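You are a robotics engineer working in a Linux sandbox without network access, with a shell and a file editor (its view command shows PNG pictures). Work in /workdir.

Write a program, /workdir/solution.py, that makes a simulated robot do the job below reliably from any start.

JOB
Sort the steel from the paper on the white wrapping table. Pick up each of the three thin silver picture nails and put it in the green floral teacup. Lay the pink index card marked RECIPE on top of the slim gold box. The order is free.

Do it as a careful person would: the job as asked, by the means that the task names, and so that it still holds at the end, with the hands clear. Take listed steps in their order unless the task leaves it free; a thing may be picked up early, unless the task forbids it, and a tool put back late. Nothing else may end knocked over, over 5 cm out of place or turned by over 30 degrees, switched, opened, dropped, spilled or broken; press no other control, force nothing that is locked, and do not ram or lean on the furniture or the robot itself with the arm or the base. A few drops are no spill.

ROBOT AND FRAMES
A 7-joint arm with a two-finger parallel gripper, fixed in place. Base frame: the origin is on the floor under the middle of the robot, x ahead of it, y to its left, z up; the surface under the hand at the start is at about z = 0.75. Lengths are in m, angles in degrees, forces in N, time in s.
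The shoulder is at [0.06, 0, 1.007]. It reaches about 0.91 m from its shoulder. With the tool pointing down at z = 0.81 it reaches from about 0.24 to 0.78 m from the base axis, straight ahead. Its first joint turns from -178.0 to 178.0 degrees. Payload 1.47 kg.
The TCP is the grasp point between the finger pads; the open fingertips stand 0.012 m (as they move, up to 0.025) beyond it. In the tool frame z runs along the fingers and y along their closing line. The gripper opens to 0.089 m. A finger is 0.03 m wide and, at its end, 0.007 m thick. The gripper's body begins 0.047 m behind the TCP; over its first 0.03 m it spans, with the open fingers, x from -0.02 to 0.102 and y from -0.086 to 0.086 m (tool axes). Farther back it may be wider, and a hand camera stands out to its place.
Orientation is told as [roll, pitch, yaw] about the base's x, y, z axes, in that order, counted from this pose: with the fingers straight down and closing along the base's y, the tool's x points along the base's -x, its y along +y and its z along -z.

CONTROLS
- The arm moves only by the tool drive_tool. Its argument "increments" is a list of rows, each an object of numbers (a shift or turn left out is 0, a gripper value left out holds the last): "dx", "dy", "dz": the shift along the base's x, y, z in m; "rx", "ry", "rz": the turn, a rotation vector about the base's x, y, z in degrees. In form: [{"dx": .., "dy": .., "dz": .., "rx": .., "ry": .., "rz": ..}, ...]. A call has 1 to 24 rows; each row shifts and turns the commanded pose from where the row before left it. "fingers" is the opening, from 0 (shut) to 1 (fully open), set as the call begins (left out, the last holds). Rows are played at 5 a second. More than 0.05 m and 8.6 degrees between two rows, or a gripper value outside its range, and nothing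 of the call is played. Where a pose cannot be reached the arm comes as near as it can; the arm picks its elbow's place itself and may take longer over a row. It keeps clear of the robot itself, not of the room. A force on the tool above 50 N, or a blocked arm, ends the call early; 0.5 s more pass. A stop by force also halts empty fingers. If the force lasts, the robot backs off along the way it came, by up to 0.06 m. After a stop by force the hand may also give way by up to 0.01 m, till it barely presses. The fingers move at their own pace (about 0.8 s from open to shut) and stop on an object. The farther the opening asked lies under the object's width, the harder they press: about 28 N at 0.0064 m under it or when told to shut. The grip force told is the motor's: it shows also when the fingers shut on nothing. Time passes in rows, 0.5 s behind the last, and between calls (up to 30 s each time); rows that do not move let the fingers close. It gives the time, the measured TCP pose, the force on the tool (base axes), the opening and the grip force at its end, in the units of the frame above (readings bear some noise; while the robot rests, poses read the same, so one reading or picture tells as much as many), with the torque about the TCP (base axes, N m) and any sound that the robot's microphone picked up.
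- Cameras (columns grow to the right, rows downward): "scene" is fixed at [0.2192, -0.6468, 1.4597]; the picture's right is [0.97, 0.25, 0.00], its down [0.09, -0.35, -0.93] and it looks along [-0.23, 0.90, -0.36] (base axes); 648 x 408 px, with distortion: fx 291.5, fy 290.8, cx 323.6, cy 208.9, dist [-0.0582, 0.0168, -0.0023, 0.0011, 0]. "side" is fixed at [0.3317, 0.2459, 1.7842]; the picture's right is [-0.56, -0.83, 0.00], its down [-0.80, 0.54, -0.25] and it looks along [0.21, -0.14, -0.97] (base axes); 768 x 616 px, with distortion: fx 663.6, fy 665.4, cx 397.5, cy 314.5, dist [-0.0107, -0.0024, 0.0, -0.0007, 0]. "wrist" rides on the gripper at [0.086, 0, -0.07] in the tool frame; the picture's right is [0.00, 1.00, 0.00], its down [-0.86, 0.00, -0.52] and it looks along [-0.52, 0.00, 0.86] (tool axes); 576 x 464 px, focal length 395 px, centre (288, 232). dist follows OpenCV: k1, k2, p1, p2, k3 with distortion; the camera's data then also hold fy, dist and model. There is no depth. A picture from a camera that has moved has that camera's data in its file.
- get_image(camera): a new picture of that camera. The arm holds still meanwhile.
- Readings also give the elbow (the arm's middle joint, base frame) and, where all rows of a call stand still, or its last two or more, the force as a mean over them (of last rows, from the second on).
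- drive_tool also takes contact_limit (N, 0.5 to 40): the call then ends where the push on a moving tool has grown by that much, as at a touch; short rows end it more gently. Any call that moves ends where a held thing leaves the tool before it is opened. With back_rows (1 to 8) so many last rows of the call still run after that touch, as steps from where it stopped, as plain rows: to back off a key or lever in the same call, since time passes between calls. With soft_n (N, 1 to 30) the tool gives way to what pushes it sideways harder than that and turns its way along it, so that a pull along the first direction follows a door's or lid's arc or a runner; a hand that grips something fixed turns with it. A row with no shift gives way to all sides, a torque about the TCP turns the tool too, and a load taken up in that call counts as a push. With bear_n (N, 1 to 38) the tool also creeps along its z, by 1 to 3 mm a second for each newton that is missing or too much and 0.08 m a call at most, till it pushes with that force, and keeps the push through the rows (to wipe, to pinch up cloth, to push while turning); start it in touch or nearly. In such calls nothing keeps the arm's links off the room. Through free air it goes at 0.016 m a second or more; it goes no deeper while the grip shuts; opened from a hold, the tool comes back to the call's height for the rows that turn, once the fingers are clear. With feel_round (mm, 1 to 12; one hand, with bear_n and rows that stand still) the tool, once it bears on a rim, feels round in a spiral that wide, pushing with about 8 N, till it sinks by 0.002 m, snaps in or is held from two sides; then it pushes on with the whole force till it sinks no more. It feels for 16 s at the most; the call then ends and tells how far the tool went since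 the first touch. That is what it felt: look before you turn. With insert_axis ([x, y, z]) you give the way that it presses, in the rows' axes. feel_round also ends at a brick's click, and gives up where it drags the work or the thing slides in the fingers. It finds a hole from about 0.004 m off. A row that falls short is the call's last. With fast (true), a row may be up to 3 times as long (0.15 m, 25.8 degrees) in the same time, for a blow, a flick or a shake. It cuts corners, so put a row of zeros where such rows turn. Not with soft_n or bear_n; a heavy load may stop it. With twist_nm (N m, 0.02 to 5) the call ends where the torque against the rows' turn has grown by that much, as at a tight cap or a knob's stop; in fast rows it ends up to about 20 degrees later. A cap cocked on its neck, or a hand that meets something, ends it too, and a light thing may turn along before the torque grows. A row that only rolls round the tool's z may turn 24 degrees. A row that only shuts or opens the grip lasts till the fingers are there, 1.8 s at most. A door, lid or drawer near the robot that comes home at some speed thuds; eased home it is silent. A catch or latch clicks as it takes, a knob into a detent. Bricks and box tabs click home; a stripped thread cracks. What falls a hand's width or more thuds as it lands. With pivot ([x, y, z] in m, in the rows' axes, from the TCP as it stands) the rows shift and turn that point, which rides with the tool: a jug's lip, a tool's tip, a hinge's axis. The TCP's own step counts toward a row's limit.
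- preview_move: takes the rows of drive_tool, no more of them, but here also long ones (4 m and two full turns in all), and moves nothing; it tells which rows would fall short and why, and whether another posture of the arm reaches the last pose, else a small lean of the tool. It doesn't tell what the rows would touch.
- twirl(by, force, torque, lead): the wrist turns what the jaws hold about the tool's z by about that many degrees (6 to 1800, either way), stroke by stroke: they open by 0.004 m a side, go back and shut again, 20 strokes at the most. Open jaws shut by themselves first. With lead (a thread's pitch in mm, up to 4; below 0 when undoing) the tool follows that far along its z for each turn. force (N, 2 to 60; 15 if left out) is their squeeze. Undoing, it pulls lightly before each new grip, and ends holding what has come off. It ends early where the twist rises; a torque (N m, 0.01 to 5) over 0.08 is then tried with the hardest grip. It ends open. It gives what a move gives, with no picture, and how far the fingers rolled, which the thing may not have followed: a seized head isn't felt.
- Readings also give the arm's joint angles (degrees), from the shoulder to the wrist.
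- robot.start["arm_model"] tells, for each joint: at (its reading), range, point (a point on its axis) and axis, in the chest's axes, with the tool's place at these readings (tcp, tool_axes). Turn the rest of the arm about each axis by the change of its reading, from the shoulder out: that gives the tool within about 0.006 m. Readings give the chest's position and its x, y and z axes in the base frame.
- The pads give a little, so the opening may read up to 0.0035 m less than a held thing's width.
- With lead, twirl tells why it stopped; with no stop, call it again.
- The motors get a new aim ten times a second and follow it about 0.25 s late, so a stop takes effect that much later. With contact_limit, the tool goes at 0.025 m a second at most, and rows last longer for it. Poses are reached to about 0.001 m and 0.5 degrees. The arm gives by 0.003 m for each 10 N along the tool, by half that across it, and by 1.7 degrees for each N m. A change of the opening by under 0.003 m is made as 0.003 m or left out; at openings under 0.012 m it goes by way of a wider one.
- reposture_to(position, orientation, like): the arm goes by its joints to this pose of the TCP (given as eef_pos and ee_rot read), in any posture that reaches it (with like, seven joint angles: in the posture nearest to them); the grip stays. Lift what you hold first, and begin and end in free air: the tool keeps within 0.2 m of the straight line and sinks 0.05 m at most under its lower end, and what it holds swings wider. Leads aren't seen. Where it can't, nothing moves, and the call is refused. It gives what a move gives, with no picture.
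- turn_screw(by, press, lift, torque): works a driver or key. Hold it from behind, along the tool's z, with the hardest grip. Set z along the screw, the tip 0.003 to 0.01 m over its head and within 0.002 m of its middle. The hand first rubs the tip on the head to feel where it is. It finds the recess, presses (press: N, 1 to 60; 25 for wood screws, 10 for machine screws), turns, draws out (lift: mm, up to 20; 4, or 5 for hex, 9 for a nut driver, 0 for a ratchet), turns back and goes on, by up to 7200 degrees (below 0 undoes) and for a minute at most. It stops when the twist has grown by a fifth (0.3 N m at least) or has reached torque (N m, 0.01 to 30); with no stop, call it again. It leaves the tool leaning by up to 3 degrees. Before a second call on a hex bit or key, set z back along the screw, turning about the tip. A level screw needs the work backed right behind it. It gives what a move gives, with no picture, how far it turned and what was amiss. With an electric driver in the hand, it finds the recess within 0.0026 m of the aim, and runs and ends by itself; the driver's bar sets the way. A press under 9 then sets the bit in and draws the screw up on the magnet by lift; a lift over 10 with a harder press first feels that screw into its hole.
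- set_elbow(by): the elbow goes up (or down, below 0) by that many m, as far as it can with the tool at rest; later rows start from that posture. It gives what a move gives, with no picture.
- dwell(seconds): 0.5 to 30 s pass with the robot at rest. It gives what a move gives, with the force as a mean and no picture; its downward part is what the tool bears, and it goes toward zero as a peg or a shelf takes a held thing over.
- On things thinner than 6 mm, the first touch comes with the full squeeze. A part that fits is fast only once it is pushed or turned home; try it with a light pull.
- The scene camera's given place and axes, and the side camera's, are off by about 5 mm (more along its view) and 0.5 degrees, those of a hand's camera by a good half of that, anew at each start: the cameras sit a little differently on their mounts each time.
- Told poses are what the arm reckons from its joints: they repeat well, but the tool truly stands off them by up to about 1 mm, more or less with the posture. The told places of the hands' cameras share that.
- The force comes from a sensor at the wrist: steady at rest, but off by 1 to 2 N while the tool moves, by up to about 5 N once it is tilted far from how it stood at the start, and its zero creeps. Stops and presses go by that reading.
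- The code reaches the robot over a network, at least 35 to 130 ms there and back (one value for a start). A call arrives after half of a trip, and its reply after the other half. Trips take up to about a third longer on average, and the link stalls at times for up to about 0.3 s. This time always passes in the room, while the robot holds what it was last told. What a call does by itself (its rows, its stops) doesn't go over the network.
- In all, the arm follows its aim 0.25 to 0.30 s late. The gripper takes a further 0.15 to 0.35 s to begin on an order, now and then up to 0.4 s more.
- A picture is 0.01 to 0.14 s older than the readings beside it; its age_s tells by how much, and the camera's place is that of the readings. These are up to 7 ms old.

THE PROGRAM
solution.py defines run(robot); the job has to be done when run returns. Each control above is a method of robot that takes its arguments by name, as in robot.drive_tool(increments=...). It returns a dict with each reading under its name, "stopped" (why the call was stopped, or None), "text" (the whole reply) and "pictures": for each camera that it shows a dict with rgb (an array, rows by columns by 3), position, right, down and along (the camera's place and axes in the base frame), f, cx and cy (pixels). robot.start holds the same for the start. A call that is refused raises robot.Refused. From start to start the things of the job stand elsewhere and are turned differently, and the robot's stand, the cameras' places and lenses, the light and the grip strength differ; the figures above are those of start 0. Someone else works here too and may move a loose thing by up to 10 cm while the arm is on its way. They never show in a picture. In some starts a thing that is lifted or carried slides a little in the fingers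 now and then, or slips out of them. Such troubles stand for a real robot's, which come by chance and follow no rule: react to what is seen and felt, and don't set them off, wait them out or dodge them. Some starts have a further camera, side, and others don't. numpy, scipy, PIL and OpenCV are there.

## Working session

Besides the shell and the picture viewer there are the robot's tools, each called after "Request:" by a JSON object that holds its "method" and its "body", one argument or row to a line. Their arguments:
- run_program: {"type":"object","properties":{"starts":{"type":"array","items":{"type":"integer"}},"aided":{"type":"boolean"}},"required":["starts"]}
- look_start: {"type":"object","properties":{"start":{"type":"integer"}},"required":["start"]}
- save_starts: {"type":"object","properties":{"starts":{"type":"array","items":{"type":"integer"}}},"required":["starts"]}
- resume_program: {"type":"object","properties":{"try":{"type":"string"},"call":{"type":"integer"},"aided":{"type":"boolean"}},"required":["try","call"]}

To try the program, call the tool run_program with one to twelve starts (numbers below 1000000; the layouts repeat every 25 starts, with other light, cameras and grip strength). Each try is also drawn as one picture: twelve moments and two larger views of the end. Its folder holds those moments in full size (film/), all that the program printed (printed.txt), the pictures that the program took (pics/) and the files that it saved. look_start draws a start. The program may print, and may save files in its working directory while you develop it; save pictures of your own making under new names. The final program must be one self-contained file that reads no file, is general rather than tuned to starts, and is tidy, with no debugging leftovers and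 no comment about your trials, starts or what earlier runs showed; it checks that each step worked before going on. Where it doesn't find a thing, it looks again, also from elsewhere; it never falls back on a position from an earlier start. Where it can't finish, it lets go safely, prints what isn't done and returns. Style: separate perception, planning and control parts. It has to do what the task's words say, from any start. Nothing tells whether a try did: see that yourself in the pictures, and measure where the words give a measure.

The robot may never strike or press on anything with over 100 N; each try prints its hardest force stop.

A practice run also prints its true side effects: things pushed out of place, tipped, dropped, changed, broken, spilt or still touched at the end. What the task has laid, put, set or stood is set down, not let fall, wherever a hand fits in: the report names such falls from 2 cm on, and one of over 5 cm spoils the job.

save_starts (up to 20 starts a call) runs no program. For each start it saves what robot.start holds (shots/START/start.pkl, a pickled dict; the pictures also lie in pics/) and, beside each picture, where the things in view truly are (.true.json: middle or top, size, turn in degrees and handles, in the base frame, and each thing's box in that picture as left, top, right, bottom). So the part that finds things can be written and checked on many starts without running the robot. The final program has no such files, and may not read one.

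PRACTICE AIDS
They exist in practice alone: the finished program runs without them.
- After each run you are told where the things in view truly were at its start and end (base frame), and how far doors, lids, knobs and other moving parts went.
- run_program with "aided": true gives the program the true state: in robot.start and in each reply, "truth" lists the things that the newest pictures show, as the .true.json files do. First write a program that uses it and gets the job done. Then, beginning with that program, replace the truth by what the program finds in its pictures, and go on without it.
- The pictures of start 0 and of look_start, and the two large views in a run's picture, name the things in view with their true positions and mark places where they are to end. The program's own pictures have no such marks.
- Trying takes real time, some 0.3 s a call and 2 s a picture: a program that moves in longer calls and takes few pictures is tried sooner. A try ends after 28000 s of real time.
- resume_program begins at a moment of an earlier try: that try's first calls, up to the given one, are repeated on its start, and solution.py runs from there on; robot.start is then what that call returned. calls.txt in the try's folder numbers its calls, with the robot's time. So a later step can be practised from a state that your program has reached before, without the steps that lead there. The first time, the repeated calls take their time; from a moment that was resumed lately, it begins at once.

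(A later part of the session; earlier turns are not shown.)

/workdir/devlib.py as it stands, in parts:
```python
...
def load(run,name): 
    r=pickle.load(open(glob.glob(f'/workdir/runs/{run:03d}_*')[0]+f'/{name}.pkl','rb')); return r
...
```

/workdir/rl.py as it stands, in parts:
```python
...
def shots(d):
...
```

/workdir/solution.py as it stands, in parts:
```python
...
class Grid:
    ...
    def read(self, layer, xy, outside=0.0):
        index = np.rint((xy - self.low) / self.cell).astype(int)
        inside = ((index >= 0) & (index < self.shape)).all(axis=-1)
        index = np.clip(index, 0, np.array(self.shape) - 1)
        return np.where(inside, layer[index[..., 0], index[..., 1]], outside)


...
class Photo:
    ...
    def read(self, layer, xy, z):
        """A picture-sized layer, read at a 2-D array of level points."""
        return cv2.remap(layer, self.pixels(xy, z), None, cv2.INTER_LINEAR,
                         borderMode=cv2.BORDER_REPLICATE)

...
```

Request:
{"method": "run_program", "body": {
  "starts": [275,277,281,283,288,290,291,294],
  "aided": true
}}

```text
start 275: the program ran to its end; ended at 700 s after 421 calls; force stops 0; side effects: none; picture: runs/030_start275/film.png
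truly, at the start (base frame, m): picture nail middle [0.532, 0.297, 0.752], turned -114.0 degrees; floral teacup middle [0.345, 0.11, 0.778], turned -52.0 degrees; picture nail middle [0.687, 0.055, 0.752], turned 42.0 degrees; picture nail middle [0.446, 0.286, 0.752], turned -47.0 degrees; index card middle [0.319, 0.294, 0.751], turned -75.0 degrees; slim gold box middle [0.795, 0.043, 0.758], turned -54.0 degrees; wooden gift tag middle [0.6, 0.35, 0.752], turned -90.0 degrees; wooden gift tag middle [0.6, 0.41, 0.752], turned -84.0 degrees; leather key fob middle [0.59, 0.48, 0.752], turned -95.0 degrees; badge blank middle [0.55, 0.57, 0.753], turned 180.0 degrees; badge blank middle [0.625, 0.56, 0.753], turned -150.0 degrees; wooden gift tag middle [0.71, 0.38, 0.752], turned -78.0 degrees; leather key fob middle [0.7, 0.48, 0.752], turned -95.0 degrees
truly, at the end (base frame, m): picture nail middle [0.34, 0.12, 0.764], turned -160.0 degrees; floral teacup middle [0.345, 0.11, 0.778], turned -52.0 degrees; picture nail middle [0.337, 0.111, 0.781], turned -90.0 degrees; index card middle [0.766, 0.053, 0.767], turned -40.0 degrees; slim gold box middle [0.774, 0.038, 0.758], turned -38.0 degrees; ballpoint pen middle [0.751, -0.084, 0.833], turned -52.0 degrees; invoice middle [0.76, -0.125, 0.75], its own corners [[0.815, -0.017, 0.75], [0.677, -0.036, 0.75], [0.705, -0.234, 0.75], [0.843, -0.215, 0.75]], 100% lying open; pack of paper napkins middle [0.762, -0.251, 0.889], turned -115.0 degrees; sleeve of brass eyelets middle [0.79, 0.295, 0.756], turned 180.0 degrees; ballpoint pen middle [1.01, -0.02, 0.756], turned -20.0 degrees; sleeve of brass eyelets middle [0.79, 0.325, 0.756], turned 180.0 degrees; large gift box lid middle [0.795, -0.315, 0.812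], turned -126.0 degrees; small gift box lid middle [0.77, -0.338, 0.872], turned -112.0 degrees; medium gift box lid middle [0.762, -0.335, 0.849], turned -114.0 degrees; medium gift box middle [0.762, -0.335, 0.841], turned -114.0 degrees; wooden gift tag middle [0.6, 0.35, 0.752], turned -90.0 degrees
truly, parts that move: eyelet press ram slides from 0 (shut) to 42 (open) mm: -0 at the start, -0 to -0 on the way, -0 at the end; eyelet press lever turns from 0 (shut) to 62 (open) degrees: -0 at the start, -0 to -0 on the way, -0 at the end
TRUE dropped 0.046 [(' card', [0.795, 0.11, 0.764], -51.0, 22), ('d box', [0.795, 0.043, 0.758], -54.0, 0)]
Setback: harness drop
Setback: the card did not get to the edge
Done: the nails are in the cup and the card lies on the gold box.
TRUE end [(' card', [0.766, 0.053, 0.767], -40.0, 0), ('d box', [0.774, 0.038, 0.758], -38.0, 0)]

start 277: the program ran to its end; ended at 786 s after 470 calls; force stops 0; side effects: none; picture: runs/030_start277/film.png
truly, at the start (base frame, m): picture nail middle [0.382, 0.267, 0.752], turned 128.0 degrees; floral teacup middle [0.364, 0.163, 0.778], turned -165.0 degrees; picture nail middle [0.265, 0.277, 0.752], turned -117.0 degrees; picture nail middle [0.485, 0.198, 0.752], turned 146.0 degrees; index card middle [0.305, 0.546, 0.751], turned 141.0 degrees; slim gold box middle [0.745, 0.143, 0.758], turned -54.0 degrees
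truly, at the end (base frame, m): picture nail middle [0.377, 0.164, 0.766], turned 26.0 degrees; floral teacup middle [0.364, 0.163, 0.778], turned -165.0 degrees; picture nail middle [0.375, 0.166, 0.761], turned -156.0 degrees; picture nail middle [0.381, 0.159, 0.781], turned 118.0 degrees; index card middle [0.727, 0.146, 0.767], turned 141.0 degrees; slim gold box middle [0.736, 0.133, 0.758], turned -36.0 degrees; ballpoint pen middle [0.701, 0.016, 0.833], turned -52.0 degrees; invoice middle [0.71, -0.025, 0.75], its own corners [[0.765, 0.084, 0.75], [0.627, 0.064, 0.75], [0.655, -0.134, 0.75], [0.793, -0.114, 0.75]], 100% lying open; pack of paper napkins middle [0.712, -0.15, 0.889], turned -115.0 degrees; ballpoint pen middle [0.96, 0.08, 0.756], turned -20.0 degrees; sleeve of brass eyelets middle [0.74, 0.395, 0.756], turned 180.0 degrees; large gift box lid middle [0.745, -0.215, 0.812], turned -126.0 degrees; small gift box lid middle [0.72, -0.238, 0.872], turned -112.0 degrees; medium gift box lid middle [0.712, -0.235, 0.849], turned -114.0 degrees; sleeve of brass eyelets middle [0.74, 0.425, 0.756], turned 180.0 degrees; small gift box middle [0.72, -0.238, 0.866], turned -112.0 degrees
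truly, parts that move: eyelet press ram slides from 0 (shut) to 42 (open) mm: -0 at the start, -0 to -0 on the way, -0 at the end; eyelet press lever turns from 0 (shut) to 62 (open) degrees: -0 at the start, -0 to -0 on the way, -0 at the end
TRUE dropped 0.045 [(' card', [0.724, 0.222, 0.764], 132.0, 13), ('d box', [0.745, 0.143, 0.758], -54.0, 0)]
Setback: harness drop
Setback: the card did not get to the edge
Setback: something lies behind the card
Setback: no pose for it is in reach
Setback: no pose for it is in reach
Done: the nails are in the cup and the card lies on the gold box.
TRUE end [(' card', [0.727, 0.146, 0.767], 141.0, 0), ('d box', [0.736, 0.133, 0.758], -36.0, 0)]

start 281: the program ran to its end; ended at 294 s after 177 calls; force stops 0; side effects: none; picture: runs/030_start281/film.png
truly, at the start (base frame, m): picture nail middle [0.496, 0.247, 0.752], turned -155.0 degrees; floral teacup middle [0.39, 0.085, 0.778], turned 161.0 degrees; picture nail middle [0.416, 0.386, 0.752], turned -125.0 degrees; picture nail middle [0.581, 0.067, 0.752], turned -160.0 degrees; index card middle [0.297, 0.352, 0.751], turned -147.0 degrees; slim gold box middle [0.795, -0.007, 0.758], turned -54.0 degrees
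truly, at the end (base frame, m): floral teacup middle [0.39, 0.085, 0.778], turned 161.0 degrees; index card middle [0.798, -0.001, 0.767], turned -54.0 degrees; slim gold box middle [0.795, -0.007, 0.758], turned -54.0 degrees; ballpoint pen middle [0.75, -0.135, 0.833], turned -52.0 degrees; invoice middle [0.76, -0.175, 0.75], its own corners [[0.815, -0.067, 0.75], [0.677, -0.086, 0.75], [0.705, -0.284, 0.75], [0.843, -0.265, 0.75]], 100% lying open; pack of paper napkins middle [0.762, -0.301, 0.889], turned -115.0 degrees; sleeve of brass eyelets middle [0.79, 0.245, 0.756], turned 180.0 degrees; ballpoint pen middle [1.01, -0.07, 0.756], turned -20.0 degrees; sleeve of brass eyelets middle [0.79, 0.275, 0.756], turned 180.0 degrees; wooden gift tag middle [0.71, 0.33, 0.752], turned -78.0 degrees; wooden gift tag middle [0.6, 0.3, 0.752], turned -90.0 degrees; large gift box lid middle [0.795, -0.365, 0.812], turned -126.0 degrees; eyelet press ram middle [0.88, 0.37, 0.922], slid to -0.0 (shut 0.0, open 0.042); small gift box lid middle [0.77, -0.388, 0.872], turned -112.0 degrees; medium gift box lid middle [0.762, -0.385, 0.849], turned -114.0 degrees; small gift box middle [0.77, -0.388, 0.866], turned -112.0 degrees
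truly, parts that move: eyelet press ram slides from 0 (shut) to 42 (open) mm: -0 at the start, -0 to -0 on the way, -0 at the end; eyelet press lever turns from 0 (shut) to 62 (open) degrees: -0 at the start, -0 to -0 on the way, -0 at the end
TRUE dropped 0.023 [(' card', [0.775, 0.031, 0.767], -54.0, 0), ('d box', [0.795, -0.007, 0.758], -54.0, 0)]
Setback: harness drop
Done: the nails are in the cup and the card lies on the gold box.
TRUE end [(' card', [0.798, -0.001, 0.767], -54.0, 0), ('d box', [0.795, -0.007, 0.758], -54.0, 0)]

start 283: the program ran to its end; ended at 425 s after 249 calls; force stops 0; side effects: none; picture: runs/030_start283/film.png
truly, at the start (base frame, m): picture nail middle [0.417, 0.272, 0.752], turned 63.0 degrees; floral teacup middle [0.449, 0.023, 0.778], turned -84.0 degrees; picture nail middle [0.372, 0.109, 0.752], turned -55.0 degrees; picture nail middle [0.354, -0.016, 0.752], turned 158.0 degrees; index card middle [0.265, 0.313, 0.751], turned -146.0 degrees; slim gold box middle [0.745, -0.007, 0.758], turned -54.0 degrees; ballpoint pen middle [0.7, -0.134, 0.833], turned -52.0 degrees
truly, at the end (base frame, m): picture nail middle [0.451, 0.034, 0.765], turned 3.0 degrees; floral teacup middle [0.449, 0.023, 0.778], turned -84.0 degrees; picture nail middle [0.449, 0.037, 0.759], turned 5.0 degrees; picture nail middle [0.45, 0.026, 0.781], turned 92.0 degrees; index card middle [0.743, 0.007, 0.767], turned 127.0 degrees; slim gold box middle [0.745, -0.008, 0.758], turned -54.0 degrees; ballpoint pen middle [0.7, -0.134, 0.833], turned -52.0 degrees; invoice middle [0.71, -0.175, 0.75], its own corners [[0.765, -0.067, 0.75], [0.627, -0.086, 0.75], [0.654, -0.284, 0.75], [0.793, -0.265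, 0.75]], 100% lying open; pack of paper napkins middle [0.712, -0.301, 0.889], turned -115.0 degrees; sleeve of brass eyelets middle [0.74, 0.245, 0.756], turned 180.0 degrees; ballpoint pen middle [0.96, -0.07, 0.756], turned -20.0 degrees; sleeve of brass eyelets middle [0.74, 0.275, 0.756], turned 180.0 degrees; large gift box lid middle [0.745, -0.365, 0.812], turned -126.0 degrees; small gift box lid middle [0.72, -0.388, 0.872], turned -112.0 degrees; medium gift box lid middle [0.712, -0.385, 0.849], turned -114.0 degrees; small gift box middle [0.72, -0.388, 0.866], turned -112.0 degrees
truly, parts that move: eyelet press ram slides from 0 (shut) to 42 (open) mm: -0 at the start, -0 to -0 on the way, -0 at the end; eyelet press lever turns from 0 (shut) to 62 (open) degrees: -0 at the start, -0 to -0 on the way, -0 at the end
TRUE dropped 0.072 [(' card', [0.675, 0.08, 0.76], 130.0, 9), ('d box', [0.745, -0.007, 0.758], -54.0, 0)]
Setback: harness drop
Done: the nails are in the cup and the card lies on the gold box.
TRUE end [(' card', [0.743, 0.007, 0.767], 127.0, 0), ('d box', [0.745, -0.008, 0.758], -54.0, 0)]

start 288: the program ran to its end; ended at 550 s after 335 calls; force stops 0; side effects: none; picture: runs/030_start288/film.png
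truly, at the start (base frame, m): picture nail middle [0.479, 0.166, 0.752], turned 148.0 degrees; floral teacup middle [0.357, 0.092, 0.778], turned 45.0 degrees; picture nail middle [0.72, 0.274, 0.752], turned 78.0 degrees; picture nail middle [0.614, 0.195, 0.752], turned -133.0 degrees; index card middle [0.296, 0.335, 0.751], turned -99.0 degrees; slim gold box middle [0.795, 0.043, 0.758], turned -54.0 degrees
truly, at the end (base frame, m): floral teacup middle [0.357, 0.092, 0.778], turned 45.0 degrees; picture nail middle [0.348, 0.073, 0.782], turned 79.0 degrees; index card middle [0.78, 0.087, 0.767], turned 138.0 degrees; slim gold box middle [0.796, 0.032, 0.758], turned -47.0 degrees; ballpoint pen middle [0.75, -0.084, 0.833], turned -52.0 degrees; invoice middle [0.76, -0.125, 0.75], its own corners [[0.815, -0.017, 0.75], [0.677, -0.036, 0.75], [0.705, -0.234, 0.75], [0.843, -0.215, 0.75]], 100% lying open; sleeve of brass eyelets middle [0.79, 0.295, 0.756], turned 180.0 degrees; sleeve of brass eyelets middle [0.79, 0.325, 0.756], turned 180.0 degrees; pack of paper napkins middle [0.762, -0.251, 0.889], turned -115.0 degrees; ballpoint pen middle [1.01, -0.02, 0.756], turned -20.0 degrees; wooden gift tag middle [0.6, 0.35, 0.752], turned -90.0 degrees; wooden gift tag middle [0.71, 0.38, 0.752], turned -78.0 degrees; eyelet press ram middle [0.88, 0.42, 0.922], slid to -0.0 (shut 0.0, open 0.042); wooden gift tag middle [0.6, 0.41, 0.752], turned -84.0 degrees; large gift box lid middle [0.795, -0.315, 0.812], turned -126.0 degrees; ledger page middle [1.095, 0.02, 0.75], its own corners [[0.923, -0.018, 0.75], [1.088, -0.157, 0.75], [1.267, 0.057, 0.75], [1.102, 0.196, 0.75]], 100% lying open
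truly, parts that move: eyelet press ram slides from 0 (shut) to 42 (open) mm: -0 at the start, -0 to -0 on the way, -0 at the end; eyelet press lever turns from 0 (shut) to 62 (open) degrees: -0 at the start, -0 to -0 on the way, -0 at the end
TRUE dropped 0.074 [(' card', [0.8, 0.106, 0.764], 135.0, 22), ('d box', [0.795, 0.043, 0.758], -54.0, 0)]
Setback: harness drop
Setback: the card did not get to the edge
Done: the nails are in the cup and the card lies on the gold box.
TRUE end [(' card', [0.78, 0.087, 0.767], 138.0, 0), ('d box', [0.796, 0.032, 0.758], -47.0, 0)]

start 290: the program ran to its end; ended at 456 s after 282 calls; force stops 0; side effects: none; picture: runs/030_start290/film.png
truly, at the start (base frame, m): picture nail middle [0.483, 0.376, 0.752], turned 48.0 degrees; floral teacup middle [0.525, 0.259, 0.778], turned -119.0 degrees; picture nail middle [0.29, 0.407, 0.752], turned 12.0 degrees; picture nail middle [0.63, 0.131, 0.752], turned -45.0 degrees; index card middle [0.361, 0.269, 0.751], turned -68.0 degrees; slim gold box middle [0.795, 0.143, 0.758], turned -54.0 degrees
truly, at the end (base frame, m): picture nail middle [0.533, 0.271, 0.765], turned 24.0 degrees; floral teacup middle [0.525, 0.259, 0.778], turned -119.0 degrees; picture nail middle [0.532, 0.27, 0.759], turned 18.0 degrees; picture nail middle [0.537, 0.271, 0.785], turned -152.0 degrees; index card middle [0.761, 0.16, 0.767], turned 142.0 degrees; slim gold box middle [0.77, 0.145, 0.758], turned -35.0 degrees; ballpoint pen middle [0.751, 0.016, 0.833], turned -52.0 degrees; invoice middle [0.76, -0.025, 0.75], its own corners [[0.815, 0.083, 0.75], [0.677, 0.064, 0.75], [0.705, -0.134, 0.75], [0.843, -0.115, 0.75]], 100% lying open; pack of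 paper napkins middle [0.762, -0.151, 0.889], turned -115.0 degrees; sleeve of brass eyelets middle [0.79, 0.395, 0.756], turned 180.0 degrees; ballpoint pen middle [1.01, 0.08, 0.756], turned -20.0 degrees; sleeve of brass eyelets middle [0.79, 0.425, 0.756], turned 180.0 degrees; large gift box lid middle [0.795, -0.215, 0.812], turned -126.0 degrees; small gift box lid middle [0.77, -0.238, 0.872], turned -112.0 degrees; medium gift box lid middle [0.762, -0.235, 0.849], turned -114.0 degrees; small gift box middle [0.77, -0.238, 0.866], turned -112.0 degrees
truly, parts that move: eyelet press ram slides from 0 (shut) to 42 (open) mm: -0 at the start, -0 to -0 on the way, -0 at the end
TRUE dropped 0.049 [(' card', [0.804, 0.192, 0.765], 134.0, 20), ('d box', [0.795, 0.143, 0.758], -54.0, 0)]
Setback: harness drop
Done: the nails are in the cup and the card lies on the gold box.
TRUE end [(' card', [0.761, 0.16, 0.767], 142.0, 0), ('d box', [0.77, 0.145, 0.758], -35.0, 0)]

start 291: the program ran to its end; ended at 1559 s after 887 calls; force stops 0; side effects: none; picture: runs/030_start291/film.png
truly, at the start (base frame, m): picture nail middle [0.471, 0.224, 0.752], turned 117.0 degrees; floral teacup middle [0.361, 0.271, 0.778], turned 45.0 degrees; picture nail middle [0.744, 0.231, 0.752], turned -13.0 degrees; picture nail middle [0.628, 0.229, 0.752], turned -132.0 degrees; index card middle [0.342, 0.387, 0.751], turned -169.0 degrees; slim gold box middle [0.795, 0.093, 0.758], turned -54.0 degrees
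truly, at the end (base frame, m): picture nail middle [0.356, 0.264, 0.765], turned 48.0 degrees; floral teacup middle [0.361, 0.271, 0.778], turned 45.0 degrees; picture nail middle [0.354, 0.261, 0.759], turned -33.0 degrees; picture nail middle [0.356, 0.255, 0.782], turned 125.0 degrees; index card middle [0.767, 0.145, 0.761], turned 126.0 degrees; slim gold box middle [0.833, 0.067, 0.758], turned -59.0 degrees; ballpoint pen middle [0.751, -0.034, 0.833], turned -52.0 degrees; invoice middle [0.76, -0.075, 0.75], its own corners [[0.815, 0.033, 0.75], [0.677, 0.014, 0.75], [0.705, -0.184, 0.75], [0.843, -0.165, 0.75]], 100% lying open; sleeve of brass eyelets middle [0.79, 0.345, 0.756], turned 180.0 degrees; pack of paper napkins middle [0.762, -0.201, 0.889], turned -115.0 degrees; sleeve of brass eyelets middle [0.79, 0.375, 0.756], turned 180.0 degrees; eyelet press ram middle [0.88, 0.47, 0.922], slid to -0.0 (shut 0.0, open 0.042); wooden gift tag middle [0.6, 0.4, 0.752], turned -90.0 degrees; wooden gift tag middle [0.71, 0.43, 0.752], turned -78.0 degrees; ballpoint pen middle [1.01, 0.03, 0.756], turned -20.0 degrees; wooden gift tag middle [0.6, 0.46, 0.752], turned -84.0 degrees
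truly, parts that move: eyelet press ram slides from 0 (shut) to 42 (open) mm: -0 at the start, -0 to -0 on the way, -0 at the end; eyelet press lever turns from 0 (shut) to 62 (open) degrees: -0 at the start, -0 to -0 on the way, -0 at the end
TRUE dropped 0.066 [(' card', [0.743, 0.195, 0.759], 130.0, 9), ('d box', [0.795, 0.093, 0.758], -54.0, 0)]
Setback: harness drop
Setback: the card did not get to the edge
Setback: the card did not get to the edge
Setback: the card did not get to the edge
Setback: the card did not get to the edge
Setback: the card did not get to the edge
Not done: the card does not lie on the gold box.
TRUE end [(' card', [0.767, 0.145, 0.761], 126.0, 10), ('d box', [0.833, 0.067, 0.758], -59.0, 0)]

start 294: the program ran to its end; ended at 1784 s after 1018 calls; force stops 0; side effects: gold box was pushed out of place; pen teal was pushed out of place; gift card blank was dropped, not set down; picture: runs/030_start294/film.png
truly, at the start (base frame, m): picture nail middle [0.545, 0.356, 0.752], turned -69.0 degrees; floral teacup middle [0.393, 0.151, 0.778], turned 154.0 degrees; picture nail middle [0.69, 0.222, 0.752], turned -43.0 degrees; picture nail middle [0.663, 0.31, 0.752], turned -23.0 degrees; index card middle [0.361, 0.264, 0.751], turned -2.0 degrees; slim gold box middle [0.795, 0.093, 0.758], turned -54.0 degrees; wooden gift tag middle [0.6, 0.4, 0.752], turned -90.0 degrees
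truly, at the end (base frame, m): floral teacup middle [0.393, 0.151, 0.778], turned 154.0 degrees; picture nail middle [0.409, 0.138, 0.781], turned -64.0 degrees; index card middle [0.807, 0.111, 0.759], turned 95.0 degrees; slim gold box middle [0.874, 0.087, 0.758], turned -85.0 degrees; ballpoint pen middle [0.687, -0.005, 0.756], turned -66.0 degrees; invoice middle [0.76, -0.075, 0.75], its own corners [[0.815, 0.033, 0.75], [0.677, 0.014, 0.75], [0.705, -0.184, 0.75], [0.843, -0.165, 0.75]], 100% lying open; pack of paper napkins middle [0.762, -0.2, 0.889], turned -115.0 degrees; sleeve of brass eyelets middle [0.79, 0.345, 0.756], turned 180.0 degrees; ballpoint pen middle [1.01, 0.03, 0.756], turned -20.0 degrees; sleeve of brass eyelets middle [0.79, 0.375, 0.756], turned 180.0 degrees; eyelet press lever middle [0.903, 0.47, 1.086], turned to -0.0 degrees (shut 0.0, open 62.0); eyelet press ram middle [0.88, 0.47, 0.922], slid to -0.0 (shut 0.0, open 0.042); small gift box lid middle [0.77, -0.288, 0.872], turned -112.0 degrees; large gift box lid middle [0.795, -0.265, 0.812], turned -127.0 degrees; medium gift box lid middle [0.762, -0.285, 0.849], turned -114.0 degrees; small gift box middle [0.77, -0.288, 0.866], turned -112.0 degrees
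truly, parts that move: eyelet press ram slides from 0 (shut) to 42 (open) mm: -0 at the start, -0 to -0 on the way, -0 at the end; eyelet press lever turns from 0 (shut) to 62 (open) degrees: -0 at the start, -0 to -0 on the way, -0 at the end
TRUE dropped 0.080 [(' card', [0.732, 0.071, 0.762], 88.0, 171), ('d box', [0.795, 0.093, 0.758], -54.0, 0)]
Setback: harness drop
Setback: something is in the hand's way
Setback: something is in the hand's way
Setback: the card did not get to the edge
Setback: the card did not get to the edge
Setback: the card did not get to the edge
Setback: the card did not get to the edge
Setback: the card did not get to the edge
Not done: the card does not lie on the gold box.
TRUE end [(' card', [0.807, 0.111, 0.759], 95.0, 167), ('d box', [0.874, 0.087, 0.758], -85.0, 0)]
```

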